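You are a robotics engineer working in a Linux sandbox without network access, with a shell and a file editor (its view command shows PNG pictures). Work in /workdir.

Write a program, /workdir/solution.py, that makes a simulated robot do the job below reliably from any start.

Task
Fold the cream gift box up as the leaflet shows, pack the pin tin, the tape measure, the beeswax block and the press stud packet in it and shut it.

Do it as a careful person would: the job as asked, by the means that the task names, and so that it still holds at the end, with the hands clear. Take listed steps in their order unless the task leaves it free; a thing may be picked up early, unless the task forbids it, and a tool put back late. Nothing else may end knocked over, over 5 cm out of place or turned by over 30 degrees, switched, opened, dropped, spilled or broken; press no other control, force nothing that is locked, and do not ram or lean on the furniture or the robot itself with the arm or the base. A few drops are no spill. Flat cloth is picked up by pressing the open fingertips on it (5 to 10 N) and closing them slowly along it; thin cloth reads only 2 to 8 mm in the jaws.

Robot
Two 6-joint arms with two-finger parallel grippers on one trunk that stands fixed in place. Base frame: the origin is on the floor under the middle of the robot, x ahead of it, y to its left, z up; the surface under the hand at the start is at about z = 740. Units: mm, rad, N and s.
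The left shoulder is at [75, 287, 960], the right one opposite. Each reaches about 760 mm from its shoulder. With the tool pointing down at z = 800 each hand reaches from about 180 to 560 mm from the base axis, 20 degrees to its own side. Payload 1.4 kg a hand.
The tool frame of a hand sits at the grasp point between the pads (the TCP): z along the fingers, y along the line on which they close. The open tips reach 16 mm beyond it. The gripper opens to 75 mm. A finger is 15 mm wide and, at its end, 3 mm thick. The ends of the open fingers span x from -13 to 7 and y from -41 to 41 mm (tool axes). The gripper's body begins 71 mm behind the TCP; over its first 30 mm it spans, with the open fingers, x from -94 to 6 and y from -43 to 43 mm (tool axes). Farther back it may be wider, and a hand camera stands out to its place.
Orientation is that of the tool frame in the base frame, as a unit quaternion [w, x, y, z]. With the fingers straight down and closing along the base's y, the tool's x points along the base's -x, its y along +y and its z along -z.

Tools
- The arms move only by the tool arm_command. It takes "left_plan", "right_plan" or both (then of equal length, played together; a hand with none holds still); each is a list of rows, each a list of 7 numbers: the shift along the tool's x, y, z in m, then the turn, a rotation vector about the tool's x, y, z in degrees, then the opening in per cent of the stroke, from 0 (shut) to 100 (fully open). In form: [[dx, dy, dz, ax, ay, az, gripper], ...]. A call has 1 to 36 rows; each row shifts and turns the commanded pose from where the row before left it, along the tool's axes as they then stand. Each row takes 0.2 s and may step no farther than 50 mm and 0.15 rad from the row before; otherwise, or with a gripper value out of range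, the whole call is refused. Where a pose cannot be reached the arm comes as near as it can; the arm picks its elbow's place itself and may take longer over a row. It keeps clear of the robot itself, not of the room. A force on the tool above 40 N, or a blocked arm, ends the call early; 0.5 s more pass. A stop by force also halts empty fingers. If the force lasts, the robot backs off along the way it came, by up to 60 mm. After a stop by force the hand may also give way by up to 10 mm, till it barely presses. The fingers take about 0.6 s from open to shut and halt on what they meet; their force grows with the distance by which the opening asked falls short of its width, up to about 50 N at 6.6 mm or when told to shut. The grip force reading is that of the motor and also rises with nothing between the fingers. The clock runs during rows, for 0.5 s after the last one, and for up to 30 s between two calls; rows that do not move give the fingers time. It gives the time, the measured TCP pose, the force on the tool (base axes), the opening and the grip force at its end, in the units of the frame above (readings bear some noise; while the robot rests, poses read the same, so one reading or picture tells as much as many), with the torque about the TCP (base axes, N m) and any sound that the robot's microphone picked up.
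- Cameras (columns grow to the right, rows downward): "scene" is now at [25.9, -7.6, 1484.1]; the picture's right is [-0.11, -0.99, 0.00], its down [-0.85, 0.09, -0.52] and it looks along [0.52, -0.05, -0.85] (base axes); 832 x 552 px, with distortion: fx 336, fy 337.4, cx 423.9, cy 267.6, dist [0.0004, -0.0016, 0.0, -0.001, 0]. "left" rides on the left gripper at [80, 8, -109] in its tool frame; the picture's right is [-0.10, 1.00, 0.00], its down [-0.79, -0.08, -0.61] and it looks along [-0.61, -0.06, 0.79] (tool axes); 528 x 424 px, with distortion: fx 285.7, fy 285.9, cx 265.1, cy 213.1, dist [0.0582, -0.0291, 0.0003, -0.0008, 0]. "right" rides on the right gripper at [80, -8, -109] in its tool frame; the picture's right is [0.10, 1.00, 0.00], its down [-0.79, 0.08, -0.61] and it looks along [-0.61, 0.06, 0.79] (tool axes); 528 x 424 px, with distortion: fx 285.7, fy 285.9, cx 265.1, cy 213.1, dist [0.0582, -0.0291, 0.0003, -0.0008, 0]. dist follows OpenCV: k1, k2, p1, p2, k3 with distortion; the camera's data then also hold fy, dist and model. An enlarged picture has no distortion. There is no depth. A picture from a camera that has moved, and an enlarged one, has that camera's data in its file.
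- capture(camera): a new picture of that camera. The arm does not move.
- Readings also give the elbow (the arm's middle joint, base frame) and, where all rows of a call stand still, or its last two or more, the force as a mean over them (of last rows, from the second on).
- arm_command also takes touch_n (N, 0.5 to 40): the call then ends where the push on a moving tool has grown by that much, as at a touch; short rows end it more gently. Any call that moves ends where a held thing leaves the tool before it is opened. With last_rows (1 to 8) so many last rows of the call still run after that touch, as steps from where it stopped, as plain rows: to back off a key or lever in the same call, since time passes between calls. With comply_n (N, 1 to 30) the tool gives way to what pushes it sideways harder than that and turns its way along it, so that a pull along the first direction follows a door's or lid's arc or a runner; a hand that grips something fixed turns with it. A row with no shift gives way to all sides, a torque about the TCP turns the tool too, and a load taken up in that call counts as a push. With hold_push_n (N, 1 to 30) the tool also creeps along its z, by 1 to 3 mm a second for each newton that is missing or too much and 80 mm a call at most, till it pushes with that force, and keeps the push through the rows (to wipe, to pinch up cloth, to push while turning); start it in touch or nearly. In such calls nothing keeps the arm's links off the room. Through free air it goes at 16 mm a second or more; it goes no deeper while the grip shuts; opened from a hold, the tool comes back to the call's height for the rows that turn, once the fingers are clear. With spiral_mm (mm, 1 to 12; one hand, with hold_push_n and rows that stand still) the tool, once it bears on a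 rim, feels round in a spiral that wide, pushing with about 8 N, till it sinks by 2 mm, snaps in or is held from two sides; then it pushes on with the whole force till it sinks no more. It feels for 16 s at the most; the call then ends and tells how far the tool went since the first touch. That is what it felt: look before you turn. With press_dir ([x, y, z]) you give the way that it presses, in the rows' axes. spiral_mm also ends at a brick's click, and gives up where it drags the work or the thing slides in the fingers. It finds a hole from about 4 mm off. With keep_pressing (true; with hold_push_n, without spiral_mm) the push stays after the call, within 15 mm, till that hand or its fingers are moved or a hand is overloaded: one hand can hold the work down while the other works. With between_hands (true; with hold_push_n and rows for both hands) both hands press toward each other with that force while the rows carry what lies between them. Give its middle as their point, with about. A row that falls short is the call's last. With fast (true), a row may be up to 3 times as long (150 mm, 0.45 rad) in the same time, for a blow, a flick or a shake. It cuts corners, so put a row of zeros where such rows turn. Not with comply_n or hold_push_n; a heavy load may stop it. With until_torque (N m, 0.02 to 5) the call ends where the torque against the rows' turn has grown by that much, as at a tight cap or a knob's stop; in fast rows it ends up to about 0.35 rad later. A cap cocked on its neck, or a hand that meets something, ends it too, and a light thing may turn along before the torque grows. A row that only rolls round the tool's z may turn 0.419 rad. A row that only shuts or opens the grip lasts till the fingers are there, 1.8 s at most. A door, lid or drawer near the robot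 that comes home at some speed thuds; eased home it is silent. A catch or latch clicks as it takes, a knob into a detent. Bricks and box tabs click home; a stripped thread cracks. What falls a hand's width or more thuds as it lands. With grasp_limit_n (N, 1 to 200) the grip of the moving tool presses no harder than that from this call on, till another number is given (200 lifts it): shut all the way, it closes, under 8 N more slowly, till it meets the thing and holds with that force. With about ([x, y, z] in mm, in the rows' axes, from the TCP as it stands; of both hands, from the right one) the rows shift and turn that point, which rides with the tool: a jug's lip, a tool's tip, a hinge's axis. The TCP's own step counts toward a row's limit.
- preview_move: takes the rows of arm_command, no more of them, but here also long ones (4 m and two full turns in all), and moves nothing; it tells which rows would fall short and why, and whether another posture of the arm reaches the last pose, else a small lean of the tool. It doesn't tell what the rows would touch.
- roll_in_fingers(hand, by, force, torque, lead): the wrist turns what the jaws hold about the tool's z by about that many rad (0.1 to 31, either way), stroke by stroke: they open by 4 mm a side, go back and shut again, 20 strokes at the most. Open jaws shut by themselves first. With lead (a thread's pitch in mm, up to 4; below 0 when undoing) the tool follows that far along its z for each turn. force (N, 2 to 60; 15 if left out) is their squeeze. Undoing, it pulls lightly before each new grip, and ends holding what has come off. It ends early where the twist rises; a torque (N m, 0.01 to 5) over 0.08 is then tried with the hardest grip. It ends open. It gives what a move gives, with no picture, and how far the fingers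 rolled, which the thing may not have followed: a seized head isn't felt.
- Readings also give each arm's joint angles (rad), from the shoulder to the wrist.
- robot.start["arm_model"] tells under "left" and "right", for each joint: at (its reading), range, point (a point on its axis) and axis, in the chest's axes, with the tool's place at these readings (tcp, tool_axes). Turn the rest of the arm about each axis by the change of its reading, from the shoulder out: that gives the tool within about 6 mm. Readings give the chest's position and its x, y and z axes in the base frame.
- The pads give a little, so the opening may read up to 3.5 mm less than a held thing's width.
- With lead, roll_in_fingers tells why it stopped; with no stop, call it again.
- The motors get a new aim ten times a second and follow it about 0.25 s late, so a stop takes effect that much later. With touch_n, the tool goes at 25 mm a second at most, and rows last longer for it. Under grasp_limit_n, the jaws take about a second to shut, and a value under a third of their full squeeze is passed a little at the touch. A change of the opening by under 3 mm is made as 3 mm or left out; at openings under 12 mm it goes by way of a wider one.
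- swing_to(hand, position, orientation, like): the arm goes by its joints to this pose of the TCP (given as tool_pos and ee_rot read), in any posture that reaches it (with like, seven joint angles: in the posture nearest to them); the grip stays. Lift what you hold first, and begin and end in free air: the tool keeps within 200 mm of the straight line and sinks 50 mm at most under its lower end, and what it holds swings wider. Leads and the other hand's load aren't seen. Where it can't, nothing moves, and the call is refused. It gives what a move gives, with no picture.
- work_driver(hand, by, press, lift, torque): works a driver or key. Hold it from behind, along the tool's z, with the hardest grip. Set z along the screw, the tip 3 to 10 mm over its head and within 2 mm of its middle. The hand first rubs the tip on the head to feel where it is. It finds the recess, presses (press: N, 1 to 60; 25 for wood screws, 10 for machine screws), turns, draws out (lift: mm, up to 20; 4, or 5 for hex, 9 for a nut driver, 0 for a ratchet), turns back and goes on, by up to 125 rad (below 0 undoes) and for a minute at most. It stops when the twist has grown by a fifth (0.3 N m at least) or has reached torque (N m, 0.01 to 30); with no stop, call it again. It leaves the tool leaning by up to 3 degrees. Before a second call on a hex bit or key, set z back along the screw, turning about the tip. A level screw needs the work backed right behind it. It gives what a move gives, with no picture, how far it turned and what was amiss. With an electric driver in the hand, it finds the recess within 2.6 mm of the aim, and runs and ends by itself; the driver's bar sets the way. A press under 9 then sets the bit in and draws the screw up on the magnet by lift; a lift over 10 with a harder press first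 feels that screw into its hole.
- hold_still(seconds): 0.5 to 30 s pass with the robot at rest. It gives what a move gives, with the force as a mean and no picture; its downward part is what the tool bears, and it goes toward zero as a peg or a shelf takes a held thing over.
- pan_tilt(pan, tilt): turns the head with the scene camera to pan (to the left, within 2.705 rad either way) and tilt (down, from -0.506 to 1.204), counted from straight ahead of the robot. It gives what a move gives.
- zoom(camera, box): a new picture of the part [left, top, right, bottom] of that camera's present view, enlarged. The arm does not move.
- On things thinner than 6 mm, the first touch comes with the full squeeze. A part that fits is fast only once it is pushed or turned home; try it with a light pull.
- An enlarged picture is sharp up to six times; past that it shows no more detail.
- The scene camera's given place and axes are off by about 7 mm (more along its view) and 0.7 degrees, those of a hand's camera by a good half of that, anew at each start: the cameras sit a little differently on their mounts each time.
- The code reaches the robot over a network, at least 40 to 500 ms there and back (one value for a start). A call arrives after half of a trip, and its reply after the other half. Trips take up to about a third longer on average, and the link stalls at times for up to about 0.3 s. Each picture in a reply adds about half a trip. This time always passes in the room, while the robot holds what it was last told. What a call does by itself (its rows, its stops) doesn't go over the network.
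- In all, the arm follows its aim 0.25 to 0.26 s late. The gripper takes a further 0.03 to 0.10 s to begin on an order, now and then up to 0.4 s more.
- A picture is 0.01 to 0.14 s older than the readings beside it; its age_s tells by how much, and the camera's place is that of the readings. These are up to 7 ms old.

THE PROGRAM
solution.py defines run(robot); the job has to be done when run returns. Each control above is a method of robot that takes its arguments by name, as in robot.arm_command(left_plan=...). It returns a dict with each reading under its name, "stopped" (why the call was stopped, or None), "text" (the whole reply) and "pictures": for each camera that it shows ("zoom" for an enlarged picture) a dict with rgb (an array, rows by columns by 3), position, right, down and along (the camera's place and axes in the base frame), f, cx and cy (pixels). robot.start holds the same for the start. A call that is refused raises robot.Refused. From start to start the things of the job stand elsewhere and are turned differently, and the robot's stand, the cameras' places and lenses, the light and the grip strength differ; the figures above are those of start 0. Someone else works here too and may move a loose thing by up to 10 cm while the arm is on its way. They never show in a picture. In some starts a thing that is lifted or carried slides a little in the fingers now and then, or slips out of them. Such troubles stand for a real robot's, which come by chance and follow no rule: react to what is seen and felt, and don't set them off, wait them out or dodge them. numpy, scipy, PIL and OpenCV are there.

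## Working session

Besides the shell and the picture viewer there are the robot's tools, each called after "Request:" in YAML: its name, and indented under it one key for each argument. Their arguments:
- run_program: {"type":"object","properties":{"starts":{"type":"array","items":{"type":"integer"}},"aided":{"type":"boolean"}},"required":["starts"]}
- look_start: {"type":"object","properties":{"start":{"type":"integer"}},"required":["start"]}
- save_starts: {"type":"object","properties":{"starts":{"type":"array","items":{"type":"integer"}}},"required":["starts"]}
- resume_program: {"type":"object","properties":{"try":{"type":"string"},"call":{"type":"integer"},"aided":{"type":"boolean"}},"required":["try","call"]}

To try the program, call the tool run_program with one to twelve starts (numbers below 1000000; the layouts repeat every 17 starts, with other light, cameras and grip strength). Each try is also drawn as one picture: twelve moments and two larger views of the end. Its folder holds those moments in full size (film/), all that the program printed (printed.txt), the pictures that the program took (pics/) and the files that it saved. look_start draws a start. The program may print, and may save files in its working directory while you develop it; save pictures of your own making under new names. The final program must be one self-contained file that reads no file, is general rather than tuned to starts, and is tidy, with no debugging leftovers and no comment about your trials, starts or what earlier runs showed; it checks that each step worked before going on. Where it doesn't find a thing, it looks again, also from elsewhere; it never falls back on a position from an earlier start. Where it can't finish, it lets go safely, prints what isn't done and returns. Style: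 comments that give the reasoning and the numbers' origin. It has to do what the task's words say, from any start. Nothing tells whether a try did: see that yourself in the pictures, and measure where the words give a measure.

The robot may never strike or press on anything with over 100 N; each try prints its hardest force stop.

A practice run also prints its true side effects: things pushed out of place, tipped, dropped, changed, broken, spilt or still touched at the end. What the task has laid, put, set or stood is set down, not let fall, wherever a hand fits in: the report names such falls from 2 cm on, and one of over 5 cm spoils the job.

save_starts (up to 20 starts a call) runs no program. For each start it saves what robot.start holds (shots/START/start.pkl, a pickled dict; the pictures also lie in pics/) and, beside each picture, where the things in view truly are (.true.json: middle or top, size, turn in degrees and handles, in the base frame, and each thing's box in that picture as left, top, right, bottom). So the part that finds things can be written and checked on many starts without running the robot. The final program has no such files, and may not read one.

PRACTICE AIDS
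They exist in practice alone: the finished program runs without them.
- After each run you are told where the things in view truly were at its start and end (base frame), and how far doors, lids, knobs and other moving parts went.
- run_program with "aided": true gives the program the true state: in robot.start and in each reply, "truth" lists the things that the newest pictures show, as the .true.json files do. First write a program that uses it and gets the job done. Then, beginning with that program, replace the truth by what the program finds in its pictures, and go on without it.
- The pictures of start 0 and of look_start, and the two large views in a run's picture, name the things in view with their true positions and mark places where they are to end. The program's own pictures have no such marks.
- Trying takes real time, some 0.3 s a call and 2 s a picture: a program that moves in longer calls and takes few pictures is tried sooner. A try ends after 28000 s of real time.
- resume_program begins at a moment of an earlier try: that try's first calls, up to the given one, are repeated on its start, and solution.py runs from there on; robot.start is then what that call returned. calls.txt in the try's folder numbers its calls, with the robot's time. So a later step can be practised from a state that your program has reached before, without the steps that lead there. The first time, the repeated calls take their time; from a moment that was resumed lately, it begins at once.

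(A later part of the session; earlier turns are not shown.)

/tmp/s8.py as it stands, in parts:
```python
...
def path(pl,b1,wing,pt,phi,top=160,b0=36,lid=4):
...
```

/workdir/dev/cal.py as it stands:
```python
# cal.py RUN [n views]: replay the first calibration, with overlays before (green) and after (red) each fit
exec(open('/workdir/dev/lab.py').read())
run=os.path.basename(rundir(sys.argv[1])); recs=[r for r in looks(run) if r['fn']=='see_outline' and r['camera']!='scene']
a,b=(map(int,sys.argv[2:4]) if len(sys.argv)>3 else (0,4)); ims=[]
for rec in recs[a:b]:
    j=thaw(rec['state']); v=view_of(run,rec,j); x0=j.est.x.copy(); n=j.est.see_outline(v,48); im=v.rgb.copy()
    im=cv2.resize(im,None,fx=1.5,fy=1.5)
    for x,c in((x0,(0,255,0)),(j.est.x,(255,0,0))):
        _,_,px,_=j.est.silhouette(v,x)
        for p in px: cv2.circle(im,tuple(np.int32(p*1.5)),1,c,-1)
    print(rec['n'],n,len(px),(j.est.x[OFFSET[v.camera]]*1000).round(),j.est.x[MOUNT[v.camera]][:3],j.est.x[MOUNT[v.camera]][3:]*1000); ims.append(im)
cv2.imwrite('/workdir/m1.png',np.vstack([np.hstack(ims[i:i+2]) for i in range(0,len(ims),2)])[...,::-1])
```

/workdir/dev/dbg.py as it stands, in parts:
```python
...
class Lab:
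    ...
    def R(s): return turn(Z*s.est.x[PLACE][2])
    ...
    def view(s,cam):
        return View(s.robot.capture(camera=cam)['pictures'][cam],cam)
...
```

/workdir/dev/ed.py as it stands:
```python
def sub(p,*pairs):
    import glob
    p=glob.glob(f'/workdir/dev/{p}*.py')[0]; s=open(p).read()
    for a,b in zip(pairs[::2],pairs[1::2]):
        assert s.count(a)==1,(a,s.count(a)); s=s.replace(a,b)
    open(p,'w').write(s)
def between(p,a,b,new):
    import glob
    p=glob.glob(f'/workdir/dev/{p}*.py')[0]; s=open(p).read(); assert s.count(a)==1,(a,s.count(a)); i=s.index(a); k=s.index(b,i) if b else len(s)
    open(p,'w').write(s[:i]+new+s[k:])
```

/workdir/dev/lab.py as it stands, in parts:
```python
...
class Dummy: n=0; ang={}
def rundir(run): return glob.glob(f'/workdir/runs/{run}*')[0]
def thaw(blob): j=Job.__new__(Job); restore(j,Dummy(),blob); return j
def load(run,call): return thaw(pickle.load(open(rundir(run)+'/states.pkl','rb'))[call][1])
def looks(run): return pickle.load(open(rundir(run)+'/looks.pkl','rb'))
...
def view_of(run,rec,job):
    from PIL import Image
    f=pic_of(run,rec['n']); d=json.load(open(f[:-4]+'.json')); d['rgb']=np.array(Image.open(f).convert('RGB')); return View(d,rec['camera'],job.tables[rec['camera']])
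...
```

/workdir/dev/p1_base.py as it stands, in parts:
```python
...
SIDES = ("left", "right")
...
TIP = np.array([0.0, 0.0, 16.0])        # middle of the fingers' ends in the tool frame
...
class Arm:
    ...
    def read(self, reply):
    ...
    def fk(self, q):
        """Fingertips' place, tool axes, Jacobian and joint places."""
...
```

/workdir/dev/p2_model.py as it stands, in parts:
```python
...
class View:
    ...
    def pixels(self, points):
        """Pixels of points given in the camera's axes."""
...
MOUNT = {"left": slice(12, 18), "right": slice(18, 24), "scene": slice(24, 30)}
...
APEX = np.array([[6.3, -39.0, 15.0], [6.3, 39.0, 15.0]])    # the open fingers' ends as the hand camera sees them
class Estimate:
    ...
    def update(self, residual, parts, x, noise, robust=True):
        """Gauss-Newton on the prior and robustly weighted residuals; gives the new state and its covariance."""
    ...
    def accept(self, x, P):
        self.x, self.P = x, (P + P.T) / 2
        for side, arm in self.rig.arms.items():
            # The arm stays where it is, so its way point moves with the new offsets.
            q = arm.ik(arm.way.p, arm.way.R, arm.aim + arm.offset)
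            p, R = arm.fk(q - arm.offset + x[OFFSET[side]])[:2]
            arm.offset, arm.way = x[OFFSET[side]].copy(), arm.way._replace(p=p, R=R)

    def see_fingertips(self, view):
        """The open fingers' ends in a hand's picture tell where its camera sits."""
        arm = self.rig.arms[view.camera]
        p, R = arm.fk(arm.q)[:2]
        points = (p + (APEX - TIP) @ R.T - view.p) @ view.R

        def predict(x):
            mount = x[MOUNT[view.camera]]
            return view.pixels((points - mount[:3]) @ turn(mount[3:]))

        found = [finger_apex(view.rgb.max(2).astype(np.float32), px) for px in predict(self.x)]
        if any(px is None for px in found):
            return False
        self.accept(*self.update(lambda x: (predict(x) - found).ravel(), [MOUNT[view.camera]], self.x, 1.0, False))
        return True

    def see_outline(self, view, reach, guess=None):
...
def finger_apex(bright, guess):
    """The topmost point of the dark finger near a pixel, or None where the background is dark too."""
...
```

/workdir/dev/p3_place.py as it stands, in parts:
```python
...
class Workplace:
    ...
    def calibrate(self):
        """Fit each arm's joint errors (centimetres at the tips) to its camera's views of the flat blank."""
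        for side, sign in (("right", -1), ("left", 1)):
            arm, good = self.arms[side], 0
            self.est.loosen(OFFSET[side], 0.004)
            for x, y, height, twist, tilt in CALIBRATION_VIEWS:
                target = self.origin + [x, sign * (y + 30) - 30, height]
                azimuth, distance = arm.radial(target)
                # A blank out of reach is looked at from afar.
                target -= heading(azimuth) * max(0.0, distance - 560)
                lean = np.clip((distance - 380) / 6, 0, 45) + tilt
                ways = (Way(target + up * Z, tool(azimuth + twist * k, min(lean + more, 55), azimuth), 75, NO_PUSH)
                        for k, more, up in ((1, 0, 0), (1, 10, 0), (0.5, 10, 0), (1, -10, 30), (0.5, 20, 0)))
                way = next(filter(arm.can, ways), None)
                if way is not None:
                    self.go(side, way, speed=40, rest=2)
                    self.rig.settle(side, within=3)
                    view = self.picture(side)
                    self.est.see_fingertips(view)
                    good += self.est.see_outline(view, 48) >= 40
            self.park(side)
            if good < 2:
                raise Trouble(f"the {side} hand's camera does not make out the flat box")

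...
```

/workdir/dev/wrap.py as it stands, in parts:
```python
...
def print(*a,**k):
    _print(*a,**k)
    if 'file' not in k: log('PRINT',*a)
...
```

View /workdir/m1.png

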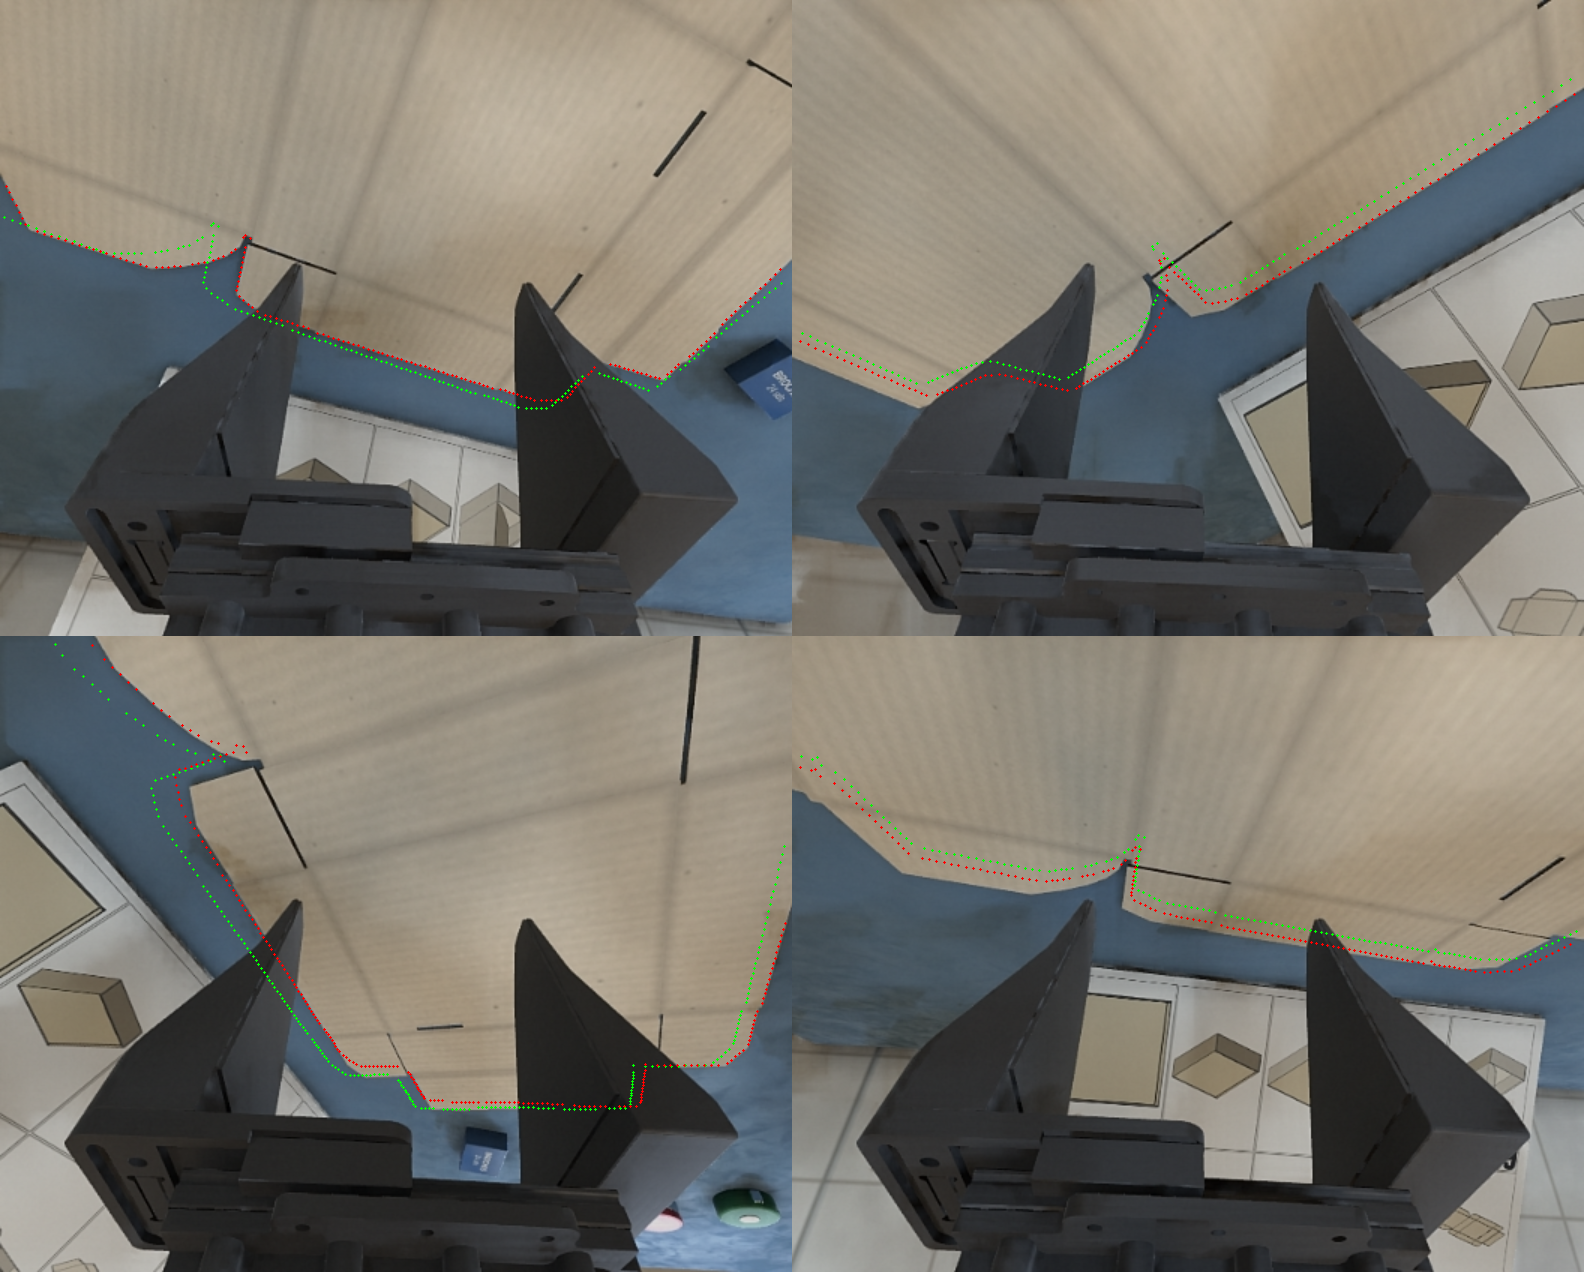

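```bash
cd /workdir; sed -n 400,446p dev/p2_model.py; cat > /tmp/a1.py <<'EOF'
exec(open('/workdir/dev/lab.py').read()); from PIL import Image
for run in sorted(os.path.basename(d) for d in glob.glob('/workdir/runs/07[68]_start*')):
    recs=[r for r in looks(run) if r['fn']=='see_outline' and r['camera']!='scene']
    for cam in SIDES:
        o=[]
        for rec in [r for r in recs if r['camera']==cam]:
            j=thaw(rec['state']); v=view_of(run,rec,j); arm=j.arms[cam]; p,R=arm.fk(arm.q)[:2]
            px=v.pixels((p+(APEX-TIP)@R.T-v.p)@v.R); f=[finger_apex(v.rgb.max(2).astype(np.float32),q) for q in px]
            o.append([np.r_[np.nan,np.nan] if a is None else a-b for a,b in zip(f,px)])
        o=np.array(o).reshape(len(o),4); med=np.nanmedian(o,0)
        print(run,cam,med,'dev',np.abs(o-med).max(1),'mount',j.est.x[MOUNT[cam]][:3])
EOF
python3 /tmp/a1.py
```

```text
        return sample(image.astype(np.float32), px) * (view.inside(px, 0) & (local[..., 2] > 30))

    def find_item(self, view, item, middle, half, step):
        """The best match of a thing's footprint within `half` mm of `middle`, or None."""
        xs, ys = (c + np.arange(-h - 45, h + 45, step) for c, h in zip(middle, half))
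        # What has the thing's colour both at the height of its top and of its foot is its footprint.
        share = view.share(item)
        share = np.minimum(*(cv2.morphologyEx(self.from_above(view, share, xs, ys, TABLE_Z + z), cv2.MORPH_CLOSE,
                                              np.ones((12 // step + 1,) * 2))      # closed over white lettering
                             for z in (1.0, ITEM_HEIGHT)))
        if item.tint[1] > 0:
            # Shadows make the table bluer, and light off the card makes a blue thing less so.
            share -= np.maximum(cv2.morphologyEx(share, cv2.MORPH_OPEN, np.ones((64 // step + 1,) * 2)), -0.25)
        like = np.clip((share - item.share) / 0.2 + 0.5, 0, 1)
        offsets = np.arange(-(44 // step), 44 // step + 1) * step
        found = []
        for yaw in [0] if item.round else range(0, 180, 3):
            d = outside(item, yaw, offsets[:, None], offsets[None])
            template = np.float32(np.clip(-d / 2, -1, 1) * (d < 8))
            score = cv2.filter2D(like, -1, template / template[d < 0].sum(), borderType=cv2.BORDER_CONSTANT)
            i, j = np.unravel_index(score.argmax(), score.shape)
            found.append(Sighting(np.array([xs[i], ys[j]]), yaw, score[i, j]))
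        found = max(found, key=lambda sighting: sighting.score)
        return found if found.score > 0.35 else None


def finger_apex(bright, guess):
    """The topmost point of the dark finger near a pixel, or None where the background is dark too."""
    x0, y0 = int(guess[0]) - 30, int(guess[1]) - 30
    patch = bright[y0:y0 + 75, x0:x0 + 61]
    dark = (patch < np.percentile(patch[55:], 10) * 1.5 + 12).astype(np.uint8)
    labels = cv2.connectedComponents(dark)[1]
    if not dark[-3:].any():
        return None
    ys, xs = np.nonzero(labels == np.bincount(labels[-3:][dark[-3:] > 0]).argmax())
    top = ys.min()
    ends = xs[ys < top + 4]
    if not 4 <= top <= 60 or np.ptp(ends) > 12 or not 2 <= ends.mean() <= 58:
        return None
    middle = round(ends.mean())
    column = patch[top - 4:top + 6, middle - 1:middle + 2].mean(1)
    high, low = column[0], column[-2:].mean()
    if high < 1.6 * low:
        return None
    return np.array([x0 + ends.mean(), y0 + top - 4.5 + np.clip((column - low) / (high - low), 0, 1).sum()])

076_start0 left [-8.6  4.9 -7.6  5.1] dev [nan 0.6 1.2 0.1 nan nan 1.2 0.8] mount [ 4.  -2.4  1.2]
076_start0 right [-3.4 -3.9  1.1 -3.7] dev [0.6 0.9 1.3 0.2 0.4 0.6 1.3 0.9] mount [0.1 0.5 3.9]
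076_start1 left [0.9 6.1 1.2 6.1] dev [nan 1.3 1.1 0.9 0.7 1.  0.6 0.5] mount [-0.2 -4.3  0.6]
076_start1 right [2.8 0.5 9.1 0.7] dev [nan 0.4 0.9 0.8 1.1 1.8 0.9 0.4] mount [-2.4 -0.2  5.8]
076_start10 left [-11.2  -4.3 -12.   -4.7] dev [3.6 0.5 1.  1.1 1.  0.7 1.2 1.5] mount [ 4.2  2.1 -1.2]
076_start10 right [-4.2  1.6  1.8  2.7] dev [0.3 1.1 1.  0.6 0.2 0.9 2.9 1.2] mount [ 1.6 -2.1  5.1]
076_start13 left [0.9 6.1 1.2 6.1] dev [nan 1.3 1.1 0.9 0.7 1.  0.6 0.5] mount [-0.2 -4.3  0.6]
076_start13 right [2.8 0.5 9.1 0.7] dev [nan 0.4 0.9 0.8 1.1 1.8 0.9 0.4] mount [-2.4 -0.2  5.8]
076_start2 left [-8.6 -4.8 -3.5 -5.5] dev [0.9 1.2 1.5 0.2 nan 0.9 0.7 0.4] mount [4.  1.9 4.8]
076_start2 right [ 3.4  7.7 12.7  8.6] dev [0.2 1.5 0.5 0.4 0.2 nan 0.9 1. ] mount [-3.2 -5.   8.2]
076_start4 left [10.5 -4.6  5.8 -4.9] dev [nan 0.7 0.4 1.6 3.2 1.5 1.2 nan] mount [-3.9  2.1 -4.3]
076_start4 right [-1.1 -4.2  3.8 -3.2] dev [nan nan 1.1 1.  0.9 0.9 1.4 0.8] mount [-0.2  1.6  3.8]
076_start5 left [-0.3 -2.1 -4.5 -1.8] dev [1.2 1.2 0.2 nan 0.7 0.9 2.8 0.4] mount [ 2.   1.2 -3.9]
076_start5 right [4.1 5.6 8.1 5.9] dev [0.2 1.6 0.7 0.8 1.8 1.9 0.9 1. ] mount [-2.5 -2.9  3.9]
076_start6 left [-2.3  8.4 -4.2  9.4] dev [0.7 0.3 0.2 1.4 1.4 0.8 1.6 1.1] mount [ 1.3 -4.7 -1.7]
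076_start6 right [ -4.5  -1.  -17.3  -2. ] dev [1.  2.2 1.6 1.4 1.3 2.1 1.2 1.4] mount [  6.2   1.  -12.3]
076_start7 left [ 3.6 -0.8  1.7 -0.2] dev [nan 0.6 1.4 0.6 1.  0.5 0.4 0.8] mount [-0.9  0.1 -1.7]
076_start7 right [ -8.9 -12.1   2.5 -11.2] dev [6.  1.3 nan 0.7 0.7 1.1 1.2 1.2] mount [ 0.9  3.6 10. ]
076_start8 left [-6.5 -1.1  4.2 -0.6] dev [0.8 1.2 0.4 1.5 0.8 0.9 0.6 0.5] mount [ 1.2 -1.1  9.1]
076_start8 right [-2.5 -3.7 14.8 -3.1] dev [0.6 1.  1.1 0.6 0.7 2.2 1.4 0.9] mount [-3.  -0.7 14.3]
078_start1713 left [-6.2  0.6 -4.2  1.1] dev [nan 0.6 1.5 0.2] mount [ 2.6 -0.9  1.9]
078_start1713 right [7.7 4.7 8.  4.6] dev [33.3  0.6  0.7  0.9] mount [ 6.5  0.2 25. ]
078_start1719 left [-8.3  1.5 -9.5  0.6] dev [0.9 nan 0.7 1.2 nan nan 1.  0.9] mount [ 4.4 -1.  -0.8]
078_start1719 right [5.6 6.9 0.4 6.3] dev [nan nan 0.7 1.7 3.6 4.2 2.1 1.1] mount [-1.5 -3.1 -5.3]
078_start1720 left [ 7.1 -5.4 11.3 -6.9] dev [1.9 1.6 0.4 0.7 1.6 0.9 0.2 1.5] mount [-3.7  1.4  3.3]
078_start1720 right [-3.8  2.6 -1.   2.5] dev [1.2 1.2 0.7 0.9 1.  1.7 0.3 0.8] mount [ 1.5 -0.9  2.6]
078_start1722 left [1.6 6.6 2.2 7.1] dev [0.8 1.  0.7 0.5 0.6 0.6 0.2 0.1] mount [-0.6 -3.7  0.7]
078_start1722 right [-12.    5.7  -1.8   5.2] dev [0.3 0.7 0.6 0.5 1.2 1.4 1.1 0.7] mount [ 3.9 -3.6  8.4]
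078_start1723 left [ 5.2 -4.4  5.9 -5.5] dev [nan 1.1 1.1 1.  1.3 1.5 0.2 nan] mount [-2.9  1.6  0.4]
078_start1723 right [-0.  -1.7  1.3 -2.1] dev [22.9  1.4  0.2  1.3  0.9  0.8  1.7  1.1] mount [1.9 2.1 4.5]
078_start1726 left [-7.5 -5.3  3.9 -6. ] dev [0.4 0.6 0.4 0.7 0.8 nan 0.8 0.8] mount [0.4 0.6 9.4]
078_start1726 right [ 0.4  4.  -1.2  3.6] dev [0.5 0.6 1.3 1.1 0.7 1.2 1.7 1.8] mount [-0.1 -1.2 -1.6]
078_start1727 left [-4.4 -0.7 -6.6 -1.5] dev [nan 0.2 nan 1.  nan 0.6 1.  nan] mount [1.6 0.5 2.5]
078_start1727 right [4.9 3.4 5.5 3.5] dev [1.  1.6 1.7 1.1 nan 1.3 2.6 0.8] mount [-1.6 -1.8  1.1]
078_start1730 left [6.5 9.1 4.1 9.9] dev [2.3 0.6 1.5 0.4 2.6 nan 0.7 0.4] mount [-2.2 -4.2 -2.3]
078_start1730 right [-1.8 -0.7 -5.8  0.1] dev [nan 2.8 0.7 0.3 1.5 1.6 0.9 0.2] mount [ 1.4  1.3 -3.9]
078_start1731 left [ -6.4  -8.3 -10.6  -9.1] dev [1.2 0.7 0.6 0.4 0.8 0.9 1.1 0.6] mount [ 4.5  3.4 -4.3]
078_start1731 right [-4.8 -0.7 -4.3 -0.6] dev [1.5 nan 0.9 0.6 1.  0.9 0.5 0.8] mount [2.1 0.5 0.3]
078_start1747 left [-2.5 -1.7  5.9 -2.1] dev [0.3 0.8 1.3 0.5 1.1 1.2 1.5 1.8] mount [-0.2 -0.4  7. ]
078_start1747 right [ 3.5 -8.9  2.1 -8. ] dev [2.9 0.2 1.1 1.1 0.7 0.6 0.8 0.4] mount [-0.8  4.3 -1.4]
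```

```bash
cd /workdir; cat > /tmp/a2.py <<'EOF'
exec(open('/workdir/dev/lab.py').read()); from PIL import Image
for run in sorted(os.path.basename(d) for d in glob.glob('/workdir/runs/07[68]_start*')):
    recs=[r for r in looks(run) if r['fn']=='see_outline' and r['camera']!='scene']
    for cam in SIDES:
        o=[];m=[]
        f0=glob.glob(f'/workdir/runs/{run}/pics/000_{cam}.png'); B=np.array(Image.open(f0[0]).convert('RGB')).max(2) if f0 else 0
        for rec in [r for r in recs if r['camera']==cam]:
            j=thaw(rec['state']); v=view_of(run,rec,j); arm=j.arms[cam]; p,R=arm.fk(arm.q)[:2]
            px=v.pixels((p+(APEX-TIP)@R.T-v.p)@v.R); B=np.maximum(B,v.rgb.max(2))
            for out,im in((o,v.rgb.max(2)),(m,B)):
                f=[finger_apex(im.astype(np.float32),q) for q in px]
                out.append([np.r_[np.nan,np.nan] if a is None else a-b for a,b in zip(f,px)])
        o=np.array(o).reshape(len(o),4); m=np.array(m).reshape(len(m),4); med=np.nanmedian(o,0)
        print(run,cam,bool(f0),'dev',np.abs(m-med).max(1),'bias',np.nanmedian(m,0)-med)
EOF
python3 /tmp/a2.py; ls runs/078_start1713/pics | head -5; python3 -c "
import pickle,glob
for f in glob.glob('/workdir/shots/*/start.pkl'):
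    s=pickle.load(open(f,'rb')); print(s['left_width'],s['right_width'],end=' | ')"
```

```text
076_start0 left True dev [1.  0.7 1.2 0.1 0.9 0.8 0.3 0.7] bias [-0.2 -0.3 -0.1 -0.6]
076_start0 right True dev [0.7 1.  1.3 0.4 0.3 0.6 1.1 1.1] bias [-0.   0.1  0.1  0.1]
076_start1 left True dev [3.7 4.6 2.8 3.7 3.6 3.9 2.9 3.1] bias [0.6 2.8 3.6 2.7]
076_start1 right True dev [24.8 25.4 25.  25.3 25.4  nan 25.3 25.6] bias [-7.8  6.4 -7.8 25.3]
076_start10 left True dev [3.3 0.5 0.9 1.4 0.4 0.7 0.9 1.4] bias [ 0.2 -0.  -0.3  0.1]
076_start10 right True dev [0.3 1.2 1.  0.6 0.2 0.9 2.9 1.2] bias [-0.1 -0.1 -0.2  0. ]
076_start13 left True dev [1.2 1.2 1.3 0.5 0.7 0.9 0.7 0.4] bias [ 0.   0.   0.2 -0. ]
076_start13 right True dev [1.7 0.3 0.8 0.7 1.1 1.8 0.9 0.6] bias [-0.1 -0.2  0.  -0. ]
076_start2 left True dev [0.7 0.8 0.9 0.3 1.6 0.7 0.7 0.4] bias [-0.2 -0.   0.  -0.4]
076_start2 right True dev [0.2 1.4 0.4 0.3 0.1 1.6 0.8 0.9] bias [ 0.1  0.  -0.  -0. ]
076_start4 left True dev [0.5 1.  0.8 1.8 3.4 1.5 1.1 0.9] bias [0.1 0.5 0.4 0.2]
076_start4 right True dev [0.4 2.3 0.9 1.2 0.8 1.  1.3 0.7] bias [ 0.3  0.2 -0.1 -0.1]
076_start5 left True dev [1.2 1.2 0.3 0.6 0.7 0.9 2.5 0.5] bias [ 0.1 -0.1  0.1  0.2]
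076_start5 right True dev [0.2 1.6 0.7 0.7 1.7 1.9 0.8 1. ] bias [ 0.1 -0.   0.   0. ]
076_start6 left True dev [0.7 0.2 0.3 1.4 1.2 0.5 1.7 1.1] bias [-0.1  0.2  0.  -0. ]
076_start6 right True dev [1.  2.3 1.6 1.4 1.4 1.8 1.4 1.4] bias [-0.2  0.   0.2  0.2]
076_start7 left True dev [0.6 0.5 0.9 0.2 0.6 0.6 0.4 0.7] bias [-0.   0.1  0.1 -0.1]
076_start7 right True dev [0.4 1.1 1.7 0.6 0.4 1.  2.1 1.5] bias [ 0.1  0.4 -0.6  0.2]
076_start8 left True dev [0.5 1.1 0.8 0.9 1.  1.  0.7 0.5] bias [ 0.1  0.5  0.3 -0. ]
076_start8 right True dev [0.6 0.6 0.6 0.5 0.6 1.2 1.3 0.8] bias [ 0.1  0.  -0.1  0.1]
078_start1713 left True dev [1.2 0.8 1.3 0.3] bias [ 0.   0.3 -0.3  0. ]
078_start1713 right True dev [1.2 1.  0.8 0.7] bias [-0.1 -0.2  0.1  0.1]
078_start1719 left True dev [nan 0.5 0.6 1.3 1.1 1.4 1.1 0.8] bias [-0.  -0.1  0.1  0.5]
078_start1719 right True dev [2.6 1.7 0.6 1.9 3.7 2.3 2.2 1.7] bias [ 0.2 -0.3  0.5  0.8]
078_start1720 left True dev [1.9 1.9 0.2 0.4 0.7 1.  0.2 1.5] bias [ 0.2 -0.  -0.2  0.4]
078_start1720 right True dev [1.2 0.5 0.6 0.6 1.2 1.6 0.6 1.2] bias [-0.2 -0.1 -0.1  0.5]
078_start1722 left True dev [0.7 0.9 0.8 0.4 0.5 0.5 0.2 0.1] bias [0. 0. 0. 0.]
078_start1722 right True dev [0.3 0.7 0.6 0.5 1.2 1.3 0.6 0.7] bias [-0.1  0.1  0.1  0.1]
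078_start1723 left True dev [1.  1.1 1.  0.7 1.4 1.2 0.6 1. ] bias [-0.1  0.1 -0.1  0.6]
078_start1723 right True dev [0.9 1.1 0.2 1.3 0.9 0.6 1.7 1. ] bias [0. 0. 0. 0.]
078_start1726 left True dev [0.4 0.2 0.5 0.8 0.8 0.3 0.9 0.9] bias [ 0.1 -0.1 -0.1  0.2]
078_start1726 right True dev [0.5 0.6 1.4 1.1 0.6 1.  1.7 1.7] bias [ 0.1  0.  -0.2  0.2]
078_start1727 left True dev [nan 0.5 0.7 0.6 0.7 0.7 1.1 0.4] bias [-0.1 -0.1  0.2  0.3]
078_start1727 right True dev [1.  1.4 1.2 0.7 0.3 1.3 4.1 1. ] bias [-0.3 -0.  -0.1  0.1]
078_start1730 left True dev [nan 0.3 1.6 0.2 2.5 0.7 0.9 0.2] bias [ 0.  -0.1 -0.1 -0.2]
078_start1730 right True dev [1.1 2.7 0.6 0.5 1.3 1.5 1.6 1. ] bias [-0.1 -0.6 -0.2  0. ]
078_start1731 left True dev [nan 0.6 0.5 0.2 1.  0.8 0.8 0.6] bias [ 0.1 -0.1  0.1  0.1]
078_start1731 right True dev [1.7 0.2 0.4 0.8 1.  0.6 0.5 0.7] bias [-0.2 -0.  -0.1  0. ]
078_start1747 left True dev [0.4 0.9 1.6 0.4 0.9 0.9 0.8 2. ] bias [ 0.1  0.   0.2 -0. ]
078_start1747 right True dev [2.3 0.2 1.2 0.9 0.7 0.6 0.8 0.4] bias [-0.2  0.1  0.1  0.1]
000_left.json
000_left.png
000_right.json
000_right.png
000_scene.json
75.0 75.0 | 75.0 75.0 | 75.0 75.0 | 75.0 75.0 | 75.0 75.0 | 75.0 75.0 | 75.0 75.0 | 74.9 74.9 | 74.9 74.9 | 75.0 75.0 | 75.0 75.0 | 74.9 74.9 | 74.9 74.9 | 75.0 75.0 | 75.0 75.0 | 75.0 75.0 | 74.9 74.9 | 
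```

```bash
cd /workdir; sed -i "s#def rundir(run): return glob.glob(f'/workdir/runs/{run}\*')\[0\]#def rundir(run): return sorted(glob.glob(f'/workdir/runs/{run}*'),key=len)[0]#" dev/lab.py; grep -n "def rundir" dev/lab.py; python3 dev/cal.py 076_start6 4 6
```

```text
9:def rundir(run): return sorted(glob.glob(f'/workdir/runs/{run}*'),key=len)[0]
17 35 275 [ -8.  26. -14.  23.  -3. -24.] [ 1.9 -4.1 -1.2] [ 3.7 -0.1 -1.2]
20 192 255 [ -8.  23. -14.  36.   0. -18.] [ 2.2 -4.9 -1.2] [-2.9 -2.6 -2.7]
```

View /workdir/m1.png

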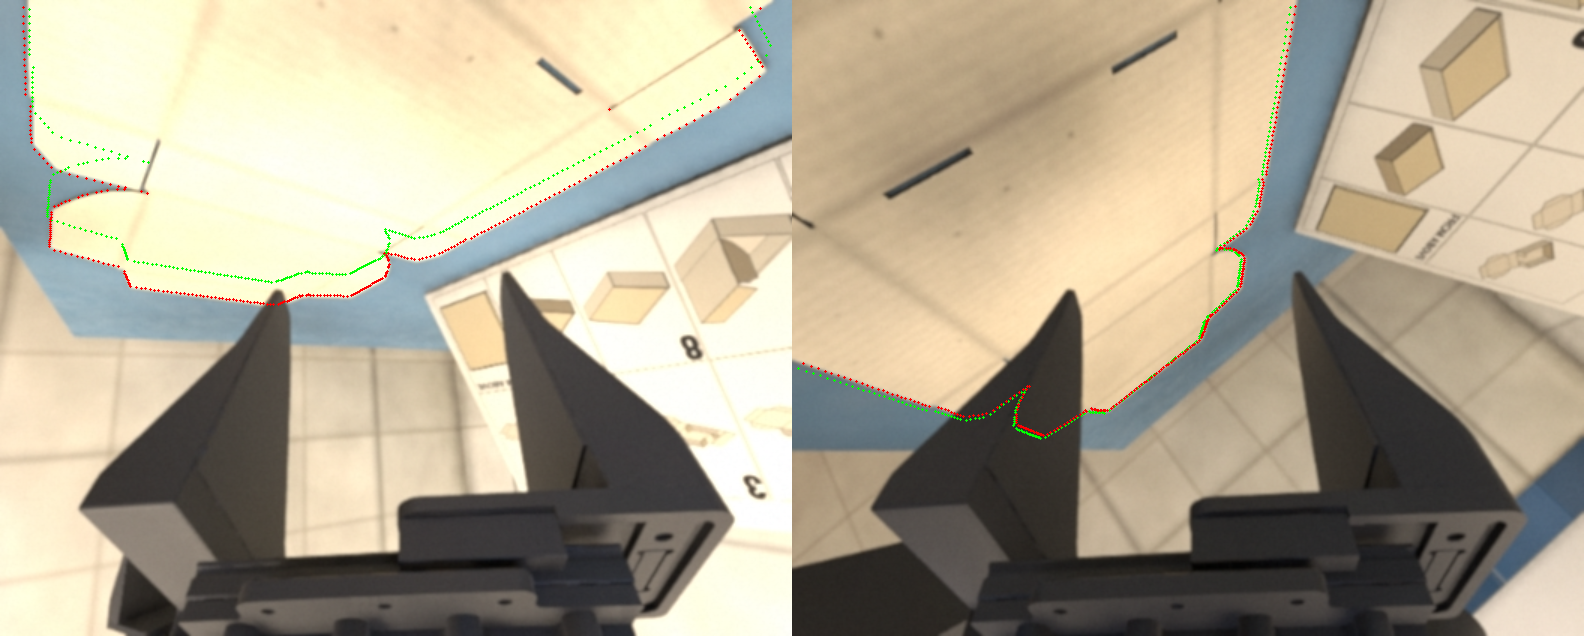

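```bash
cd /workdir; cat > /tmp/e.py <<'EOF'
exec(open('/workdir/dev/ed.py').read())
sub('p2','''    def see_fingertips(self, view):
        """The open fingers' ends in a hand's picture tell where its camera sits."""''',
'''    def see_fingertips(self, view, brightness):
        """The open fingers' ends in a hand's picture tell where its camera sits."""''',
'''finger_apex(view.rgb.max(2).astype(np.float32), px) for px in predict(self.x)]
        if any(px is None for px in found):
            return False
        self.accept(*self.update(lambda x: (predict(x) - found).ravel(), [MOUNT[view.camera]], self.x, 1.0, False))
        return True
''','''finger_apex(np.float32(brightness), px) for px in predict(self.x)]
        if all(px is not None for px in found):
            self.accept(*self.update(lambda x: (predict(x) - found).ravel(), [MOUNT[view.camera]], self.x, 1.0, False))
''')
sub('p3','''            arm, good = self.arms[side], 0
''','''            arm, good = self.arms[side], 0
            brightest = self.robot.start["pictures"][side]["rgb"].max(2)
''','''                    self.est.see_fingertips(view)
''','''                    # The fingers are dark in all of their camera's pictures, the blank's slits beside them only in one.
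                    brightest = np.maximum(brightest, view.rgb.max(2))
                    self.est.see_fingertips(view, brightest)
''')
EOF
python3 /tmp/e.py; awk 'length>120' dev/p[1-6]_*.py; for s in 1719 1731 1720 1727; do echo "=== $s"; sed -n '/STEP 3/,/STEP 5/p' runs/078_start$s/log.txt | grep -E "STEP|LOOK|ITEMS|^-- |PRINT" | cut -c1-220; done
```

```text
=== 1719
== STEP 3 clear the place of work (call 27, cpu 8)
   ITEMS press[487  59]24 s0.98 d[ 0. -8.] pin[317  39]0 s0.90 d[ 2. -4.] beeswax[281 199]12 s0.87 d[ 1. -6.] tape[371 197]0 s0.92 d[ 3. -8.]
-- pick pin tin (call 28)
-- put (call 38)
   ITEMS press[487  59]24 s0.97 d[ 0. -8.] pin[469 179]0 s0.80 d[ 4. -7.] beeswax[281 199]12 s0.87 d[ 1. -6.] tape[371 197]0 s0.92 d[ 3. -8.]
-- pick press stud packet (call 50)
   ITEMS press[533 111]21 s0.99 d[ -1. -10.] pin[469 179]0 s0.80 d[ 4. -7.] beeswax[281 199]12 s0.87 d[ 1. -6.] tape[371 197]0 s0.92 d[ 3. -8.]
-- pick press stud packet (call 63)
-- put (call 72)
   ITEMS press[543 235]174 s0.96 d[ 1. -8.] pin[467 179]0 s0.81 d[ 2. -7.] beeswax[281 199]12 s0.87 d[ 1. -6.] tape[371 197]0 s0.92 d[ 3. -8.]
== STEP 4 slide the box there (call 86, cpu 12)
   LOOK [ 369.7 -196.2  -37.8] d[-3.3 -5.2 -0.8]
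   LOOK [ 382.9 -138.7  -36.9] d[-3.1 -5.7 -0.9]
   LOOK [ 383.  -138.5  -36.9] d[-3.  -5.5 -0.9]
   LOOK [ 383.  -138.6  -36.9] d[-3.  -5.6 -0.9]
   LOOK [ 382.3 -119.5  -20. ] d[-2.7 -5.5 -1. ]
   LOOK [385.1 -96.   -5.4] d[-1.9 -6.  -0.4]
   LOOK [ 377.1 -103.3   -4.2] d[-1.9 -6.3 -1.2]
   LOOK [ 376.6 -103.    -4.1] d[-2.4 -6.  -1.1]
   LOOK [ 376.9 -103.1   -4.1] d[-2.1 -6.1 -1.1]
   LOOK [ 398.2 -108.8    0.1] d[-2.8 -6.8 -0.9]
   LOOK [ 399.5 -109.     2.2] d[-2.5 -7.  -0.8]
   LOOK [ 393.4 -107.4    5. ] d[-2.6 -6.4 -1. ]
   LOOK [ 393.2 -107.4    5.1] d[-2.8 -6.4 -0.9]
   LOOK [ 393.4 -107.4    5.1] d[-2.6 -6.4 -0.9]
   LOOK [ 378.1 -108.2    6.6] d[-2.9 -6.2 -0.4]
   LOOK [ 382.1 -110.3    8.4] d[-2.9 -6.3 -0.6]
   LOOK [ 381.9 -110.4    8.5] d[-3.1 -6.4 -0.5]
== STEP 5 calibrate the arms there (call 172, cpu 16)
=== 1731
== STEP 3 clear the place of work (call 26, cpu 8)
   ITEMS press[609  53]30 s0.98 d[-1. -3.] pin[531  33]0 s0.81 d[ 3. -3.] beeswax[401 149]99 s0.87 d[-2. -6.] tape[499 121]0 s0.94 d[ 0. -2.]
-- pick tape measure (call 27)
-- put (call 36)
   ITEMS press[609  51]30 s0.99 d[-1. -5.] pin[531  33]0 s0.81 d[ 3. -3.] beeswax[401 149]99 s0.87 d[-2. -6.] tape[503 151]0 s0.93 d[-2. -3.]
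-- pick pin tin (call 47)
-- put (call 57)
   ITEMS press[609  53]30 s0.98 d[-1. -3.] pin[335 203]0 s0.88 d[ 1. -3.] beeswax[401 149]99 s0.86 d[-2. -6.] tape[503 151]0 s0.93 d[-2. -3.]
-- pick beeswax block (call 69)
-- put (call 78)
   ITEMS press[609  53]30 s0.98 d[-1. -3.] pin[335 203]0 s0.88 d[ 1. -3.] beeswax[437 199]165 s0.84 d[-1. -6.] tape[503 151]0 s0.93 d[-2. -3.]
-- pick press stud packet (call 90)
   ITEMS press[591 103]30 s1.00 d[-2. -5.] pin[335 203]0 s0.87 d[ 1. -3.] beeswax[437 199]165 s0.84 d[-1. -6.] tape[503 151]0 s0.93 d[-2. -3.]
== STEP 4 slide the box there (call 105, cpu 14)
   LOOK [ 481.8 -306.2  -12.1] d[-1.2 -3.2 -0.1]
   LOOK [ 409.7 -165.1   -7.8] d[-1.3 -3.1  0.2]
   LOOK [ 409.5 -164.8   -7.9] d[-1.5 -2.8  0.1]
   LOOK [ 409.6 -164.8   -7.9] d[-1.4 -2.8  0.1]
   LOOK [ 409.3 -136.9    0. ] d[-1.7 -2.9  0. ]
   LOOK [ 392.2 -124.7   10.4] d[-1.8 -2.7 -0.6]
   LOOK [ 396.3 -119.2    8.6] d[-2.7 -2.2 -0.4]
   LOOK [ 397.2 -120.1    8.6] d[-2.8 -2.1 -0.4]
   LOOK [ 397.2 -120.     8.6] d[-2.8 -2.  -0.4]
   LOOK [ 393.7 -118.7   10. ] d[-2.3 -1.7 -0. ]
   LOOK [ 388.3 -114.8    9.4] d[-2.7 -1.8  0.4]
   LOOK [ 403.6 -118.     9.7] d[-3.4 -1.  -0.3]
   LOOK [ 404.2 -118.5    9.7] d[-2.8 -1.5 -0.3]
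   LOOK [ 404.2 -118.5    9.7] d[-2.8 -1.5 -0.3]
   LOOK [ 387.2 -111.9   11. ] d[-2.8 -0.9  0. ]
   LOOK [ 382.1 -110.1   10.5] d[-2.9 -1.1  0.5]
   LOOK [ 381.3 -110.    10.5] d[-3.7 -1.   0.5]
== STEP 5 calibrate the arms there (call 193, cpu 19)
=== 1720
== STEP 3 clear the place of work (call 26, cpu 8)
   ITEMS press[457 123]18 s0.99 d[-3. -4.] pin[585 -57]0 s0.80 d[ 2. -4.] beeswax[489  33]69 s0.82 d[-2. -5.] tape[389 -39]0 s0.93 d[-1. -2.]
-- pick tape measure (call 27)
-- put (call 37)
   ITEMS press[457 123]18 s0.99 d[-3. -4.] pin[585 -57]0 s0.80 d[ 2. -4.] beeswax[489  33]69 s0.82 d[-2. -5.] tape[345 165]0 s0.92 d[ 0. -1.]
-- pick beeswax block (call 48)
-- put (call 59)
   ITEMS press[457 123]18 s0.99 d[-3. -4.] pin[585 -57]0 s0.79 d[ 2. -4.] beeswax[533 179]78 s0.79 d[-2. -5.] tape[345 165]0 s0.92 d[ 0. -1.]
-- pick press stud packet (call 72)
-- put (call 82)
   ITEMS press[435 191]165 s0.98 d[-2. -3.] pin[585 -57]0 s0.80 d[ 2. -4.] beeswax[533 179]78 s0.80 d[-2. -5.] tape[345 165]0 s0.92 d[ 0. -1.]
-- pick pin tin (call 94)
   ITEMS press[435 191]165 s0.98 d[-2. -3.] pin[585 -57]0 s0.79 d[ 2. -4.] beeswax[533 179]78 s0.80 d[-2. -5.] tape[345 165]0 s0.92 d[ 0. -1.]
-- pick pin tin (call 104)
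-- put (call 115)
   ITEMS press[435 191]165 s0.98 d[-2. -3.] pin[563  87]0 s0.80 d[ 4. -3.] beeswax[533 179]78 s0.80 d[-2. -5.] tape[345 165]0 s0.92 d[ 0. -1.]
== STEP 4 slide the box there (call 129, cpu 17)
   LOOK [ 477.2 -366.4  -16.2] d[-2.8 -3.4 -0.2]
   LOOK [ 411.  -182.4  -12.1] d[-2.  -3.4 -0.1]
   LOOK [ 410.9 -182.   -12.1] d[-2.1 -3.  -0.1]
   LOOK [ 410.9 -182.   -12.2] d[-2.1 -3.  -0.2]
   LOOK [ 408.5 -125.6   -1. ] d[-2.5 -2.6  0. ]
   LOOK [ 398.4 -113.4    3.8] d[-2.6 -2.4 -0.2]
   LOOK [ 377.1 -112.5   11.1] d[-1.9 -2.5  0.1]
   LOOK [ 377.1 -112.5   11.1] d[-1.9 -2.5  0.1]
== STEP 5 calibrate the arms there (call 175, cpu 19)
=== 1727
== STEP 3 clear the place of work (call 26, cpu 7)
   ITEMS press[493 133]108 s0.98 d[ 1. -6.] pin[353 171]0 s0.87 d[ 6. -1.] beeswax[315  37]129 s0.88 d[ 0. -2.] tape[505  -9]0 s0.75 d[-2. -5.]
-- pick beeswax block (call 27)
-- put (call 37)
   ITEMS press[493 133]108 s0.98 d[ 1. -6.] pin[353 171]0 s0.87 d[ 6. -1.] beeswax[445 211]168 s0.82 d[ 4. -6.] tape[505  -9]0 s0.75 d[-2. -5.]
-- pick tape measure (call 51)
   ITEMS press[493 133]108 s0.98 d[ 1. -6.] pin[353 171]0 s0.87 d[ 6. -1.] beeswax[445 211]168 s0.82 d[ 4. -6.] tape[423 -23]0 s0.93 d[-1. -3.]
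-- pick tape measure (call 63)
-- put (call 73)
   ITEMS press[493 133]108 s0.98 d[ 1. -6.] pin[353 171]0 s0.87 d[ 6. -1.] beeswax[445 211]168 s0.82 d[ 4. -6.] tape[543 219]0 s0.94 d[ 1. -8.]
-- pick press stud packet (call 85)
-- put (call 97)
   ITEMS press[505 147]162 s0.97 d[ 2. -5.] pin[353 171]0 s0.87 d[ 6. -1.] beeswax[445 211]168 s0.82 d[ 4. -6.] tape[543 219]0 s0.93 d[ 1. -8.]
== STEP 4 slide the box there (call 107, cpu 13)
   LOOK [ 385.4 -260.8   32. ] d[-2.6 -2.8 -1. ]
   LOOK [ 374.5 -139.2   16.9] d[-0.5 -3.2 -1.1]
   LOOK [ 382.4 -118.1   10.6] d[-0.6 -3.1 -0.4]
   LOOK [379.4 -89.9  10.7] d[ 0.4 -2.9 -1.3]
   LOOK [379.4 -89.8  10.7] d[ 0.4 -3.8 -1.3]
   LOOK [379.5 -89.8  10.7] d[ 0.5 -3.8 -1.3]
   LOOK [ 382.1 -105.4    9.9] d[ 0.1 -3.4 -1.1]
   LOOK [ 382.1 -105.7    9.9] d[ 0.1 -3.7 -1.1]
== STEP 5 calibrate the arms there (call 147, cpu 16)
```

```bash
cd /workdir; sed -n '/STEP 4/,/STEP 5/p' runs/078_start1731/log.txt | sed -n '48,92p' | cut -c1-200; python3 - <<'EOF'
exec(open('/workdir/dev/lab.py').read())
print(load('078_start1731',105).goal)
EOF
```

```text
146 242 drag  L[-40 102   2] e[ 2.  -2.   0.2] f[ 0.9  1.6 -5. ] w0.0 R[   8 -168    8] e[16.7 -7.7  5.8] f[ 2.1 -1.4 -5. ] w0.0 
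147 243 drag  L[-57 114   2] e[-13.7   9.5  -0.4] f[-2.2  0.7 -5. ] w0.0 R[ -23 -156    1] e[-3.2 -0.5 -0.8] f[-2.3  1.1 -5. ] w0.0 
148 245 drag  L[-26  90   2] e[ 8.7 -8.1  0.5] f[ 2.  -1.5 -5. ] w0.0 R[   5 -163    2] e[16.8 -5.3  0.1] f[ 2.4 -0.7 -5. ] w0.0 
149 245 look zoom 
   LOOK [ 396.3 -119.2    8.6] d[-2.7 -2.2 -0.4]
150 248 slide_blank  L[-32  80 121] e[ 2.1 -4.2  8.4] f w0.0 R[   7 -166  113] e[2.3 0.4 0.9] f w0.0 
151 251 slide_blank  L[ 13 505 221] e[3.7 1.5 0.6] f w75.1 R[-152 -342  220] e[-2.7  0.3  0.1] f w74.8 
152 251 look zoom 
   LOOK [ 397.2 -120.1    8.6] d[-2.8 -2.1 -0.4]
153 256 slide_blank  L[ -2  52 113] e[-2.1 -3.5  2.7] f w0.0 R[   3 -210  110] e[ 2.6  0.3 -0.1] f w0.0 
154 256 look zoom 
   LOOK [ 397.2 -120.     8.6] d[-2.8 -2.  -0.4]
155 258 slide_blank  L[-6 56  6] e[-6.1  0.6 -4.1] f w0.0 R[   0 -209    9] e[ 0.3  0.7 -0.7] f w0.0 
156 259 slide_blank  L[-3 53  9] e[-3.  -1.5 -0.9] f w0.0 
157 260 slide_blank  L[ 2 51 15] e[ 1.7 -3.9  5.2] f w0.0 
158 261 slide_blank  L[ 0 55 12] e[0.1 0.  1.9] f w0.0 
159 263 slide_blank  L[-3 60  2] e[-2.5  4.5  0. ] f[ 0.  0. -5.] w0.0 R[  -4 -208    1] e[-3.7  1.7 -0.5] f[ 0.  0. -5.] w0.0 
160 264 drag  L[-21  76   2] e[-3.3  3.9  0.4] f[-1.9  1.6 -5. ] w0.0 R[ -20 -190    1] e[-8.   6.5 -0.5] f[-1.4  2.1 -5. ] w0.0 
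161 266 drag  L[-3 52 15] e[ 13.1 -17.2  13.1] f[ 1.6 -1.9 -5. ] w0.0 R[   1 -205    2] e[ 8.2 -4.9  0.2] f[ 1.9 -1.6 -5. ] w0.0 
162 268 drag  L[-30  89   2] e[-5.8  7.6  0.1] f[-1.5  2.  -5. ] w0.0 R[ -24 -192    2] e[-8.7  2.7 -0.5] f[-2.1  1.4 -5. ] w0.0 
163 269 drag  L[-16  69   2] e[ 1.2 -1.8  0.4] f[ 1.5 -2.  -5. ] w0.0 R[   4 -203    2] e[11.6 -6.2  0.3] f[ 2.4 -0.8 -5. ] w0.0 
164 269 look zoom 
   LOOK [ 393.7 -118.7   10. ] d[-2.3 -1.7 -0. ]
165 271 drag  L[-28  86   2] e[-7.3  7.4  0.1] f[-1.7  1.8 -5. ] w0.0 R[  -5 -197    1] e[ 3.4 -2.9 -0.6] f[-1.7  1.8 -5. ] w0.0 
166 272 drag  L[-19  79   2] e[-2.5  5.3  0.1] f[ 1.8 -1.8 -5. ] w0.0 R[ -10 -195    1] e[ 0.4 -1.9 -0.6] f[-1.9  1.6 -5. ] w0.0 
167 272 look zoom 
   LOOK [ 388.3 -114.8    9.4] d[-2.7 -1.8  0.4]
168 274 drag  L[-32  89   2] e[-10.4   9.1  -0.2] f[-1.9  1.7 -5. ] w0.0 R[ -10 -188    2] e[-3.1  5.6 -0.4] f[-1.2  2.2 -5. ] w0.0 
169 276 drag  L[-3 65  3] e[12.4 -9.7  0.6] f[ 1.9 -1.6 -5. ] w0.0 R[   6 -207    8] e[ 10.2 -10.7   6.1] f[ 1.2 -2.2 -5. ] w0.0 
170 277 drag  L[-38  92   2] e[-11.1   7.7  -0.1] f[-1.9  1.6 -5. ] w0.0 R[ -19 -182    1] e[-7.6  6.7 -0.8] f[-1.6  1.9 -5. ] w0.0 
171 279 drag  L[-5 72  3] e[12.2 -5.4  0.6] f[ 2.  -1.4 -5. ] w0.0 R[   3 -201    2] e[ 7.2 -5.7 -0.2] f[ 1.9 -1.7 -5. ] w0.0 
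172 279 look zoom 
   LOOK [ 403.6 -118.     9.7] d[-3.4 -1.  -0.3]
173 282 slide_blank  L[-16  75 118] e[ 2.9 -2.3  5.5] f w0.0 R[ -10 -194  113] e[2.4 0.8 1.2] f w0.0 
174 285 slide_blank  L[ 12 506 218] e[ 0.3  2.4 -2.1] f w75.1 R[-163 -338  221] e[-0.3  1.3  0.8] f w75.1 
175 285 look zoom 
   LOOK [ 404.2 -118.5    9.7] d[-2.8 -1.5 -0.3]
176 290 slide_blank  L[ -3  55 110] e[-2.6 -0.2 -0.4] f w0.0 R[   1 -209  109] e[ 1.4  0.8 -1.2] f w0.0 
177 290 look zoom 
   LOOK [ 404.2 -118.5    9.7] d[-2.8 -1.5 -0.3]
178 292 slide_blank  L[-3 54  8] e[-3.4 -1.2 -2.1] f w0.0 R[   1 -209   10] e[ 0.5  1.  -0.1] f w0.0 
179 293 slide_blank  L[ 1 55 10] e[ 1.4 -0.4  0.2] f w0.0 
180 294 slide_blank  R[   1 -209   10] e[ 1.3  0.7 -0.2] f w0.0 
181 295 slide_blank  L[-1 55 11] e[-0.6 -0.2  0.6] f w0.0 R[  -1 -210    8] e[-1.1 -0.1 -1.6] f w0.0 
182 297 slide_blank  L[-4 60  2] e[-4.4  4.7  0.4] f[ 0.  0. -5.] w0.0 R[  -5 -209    2] e[-5.   1.2 -0.5] f[ 0.  0. -5.] w0.0 
[ 382.  -110.     0.2]
```

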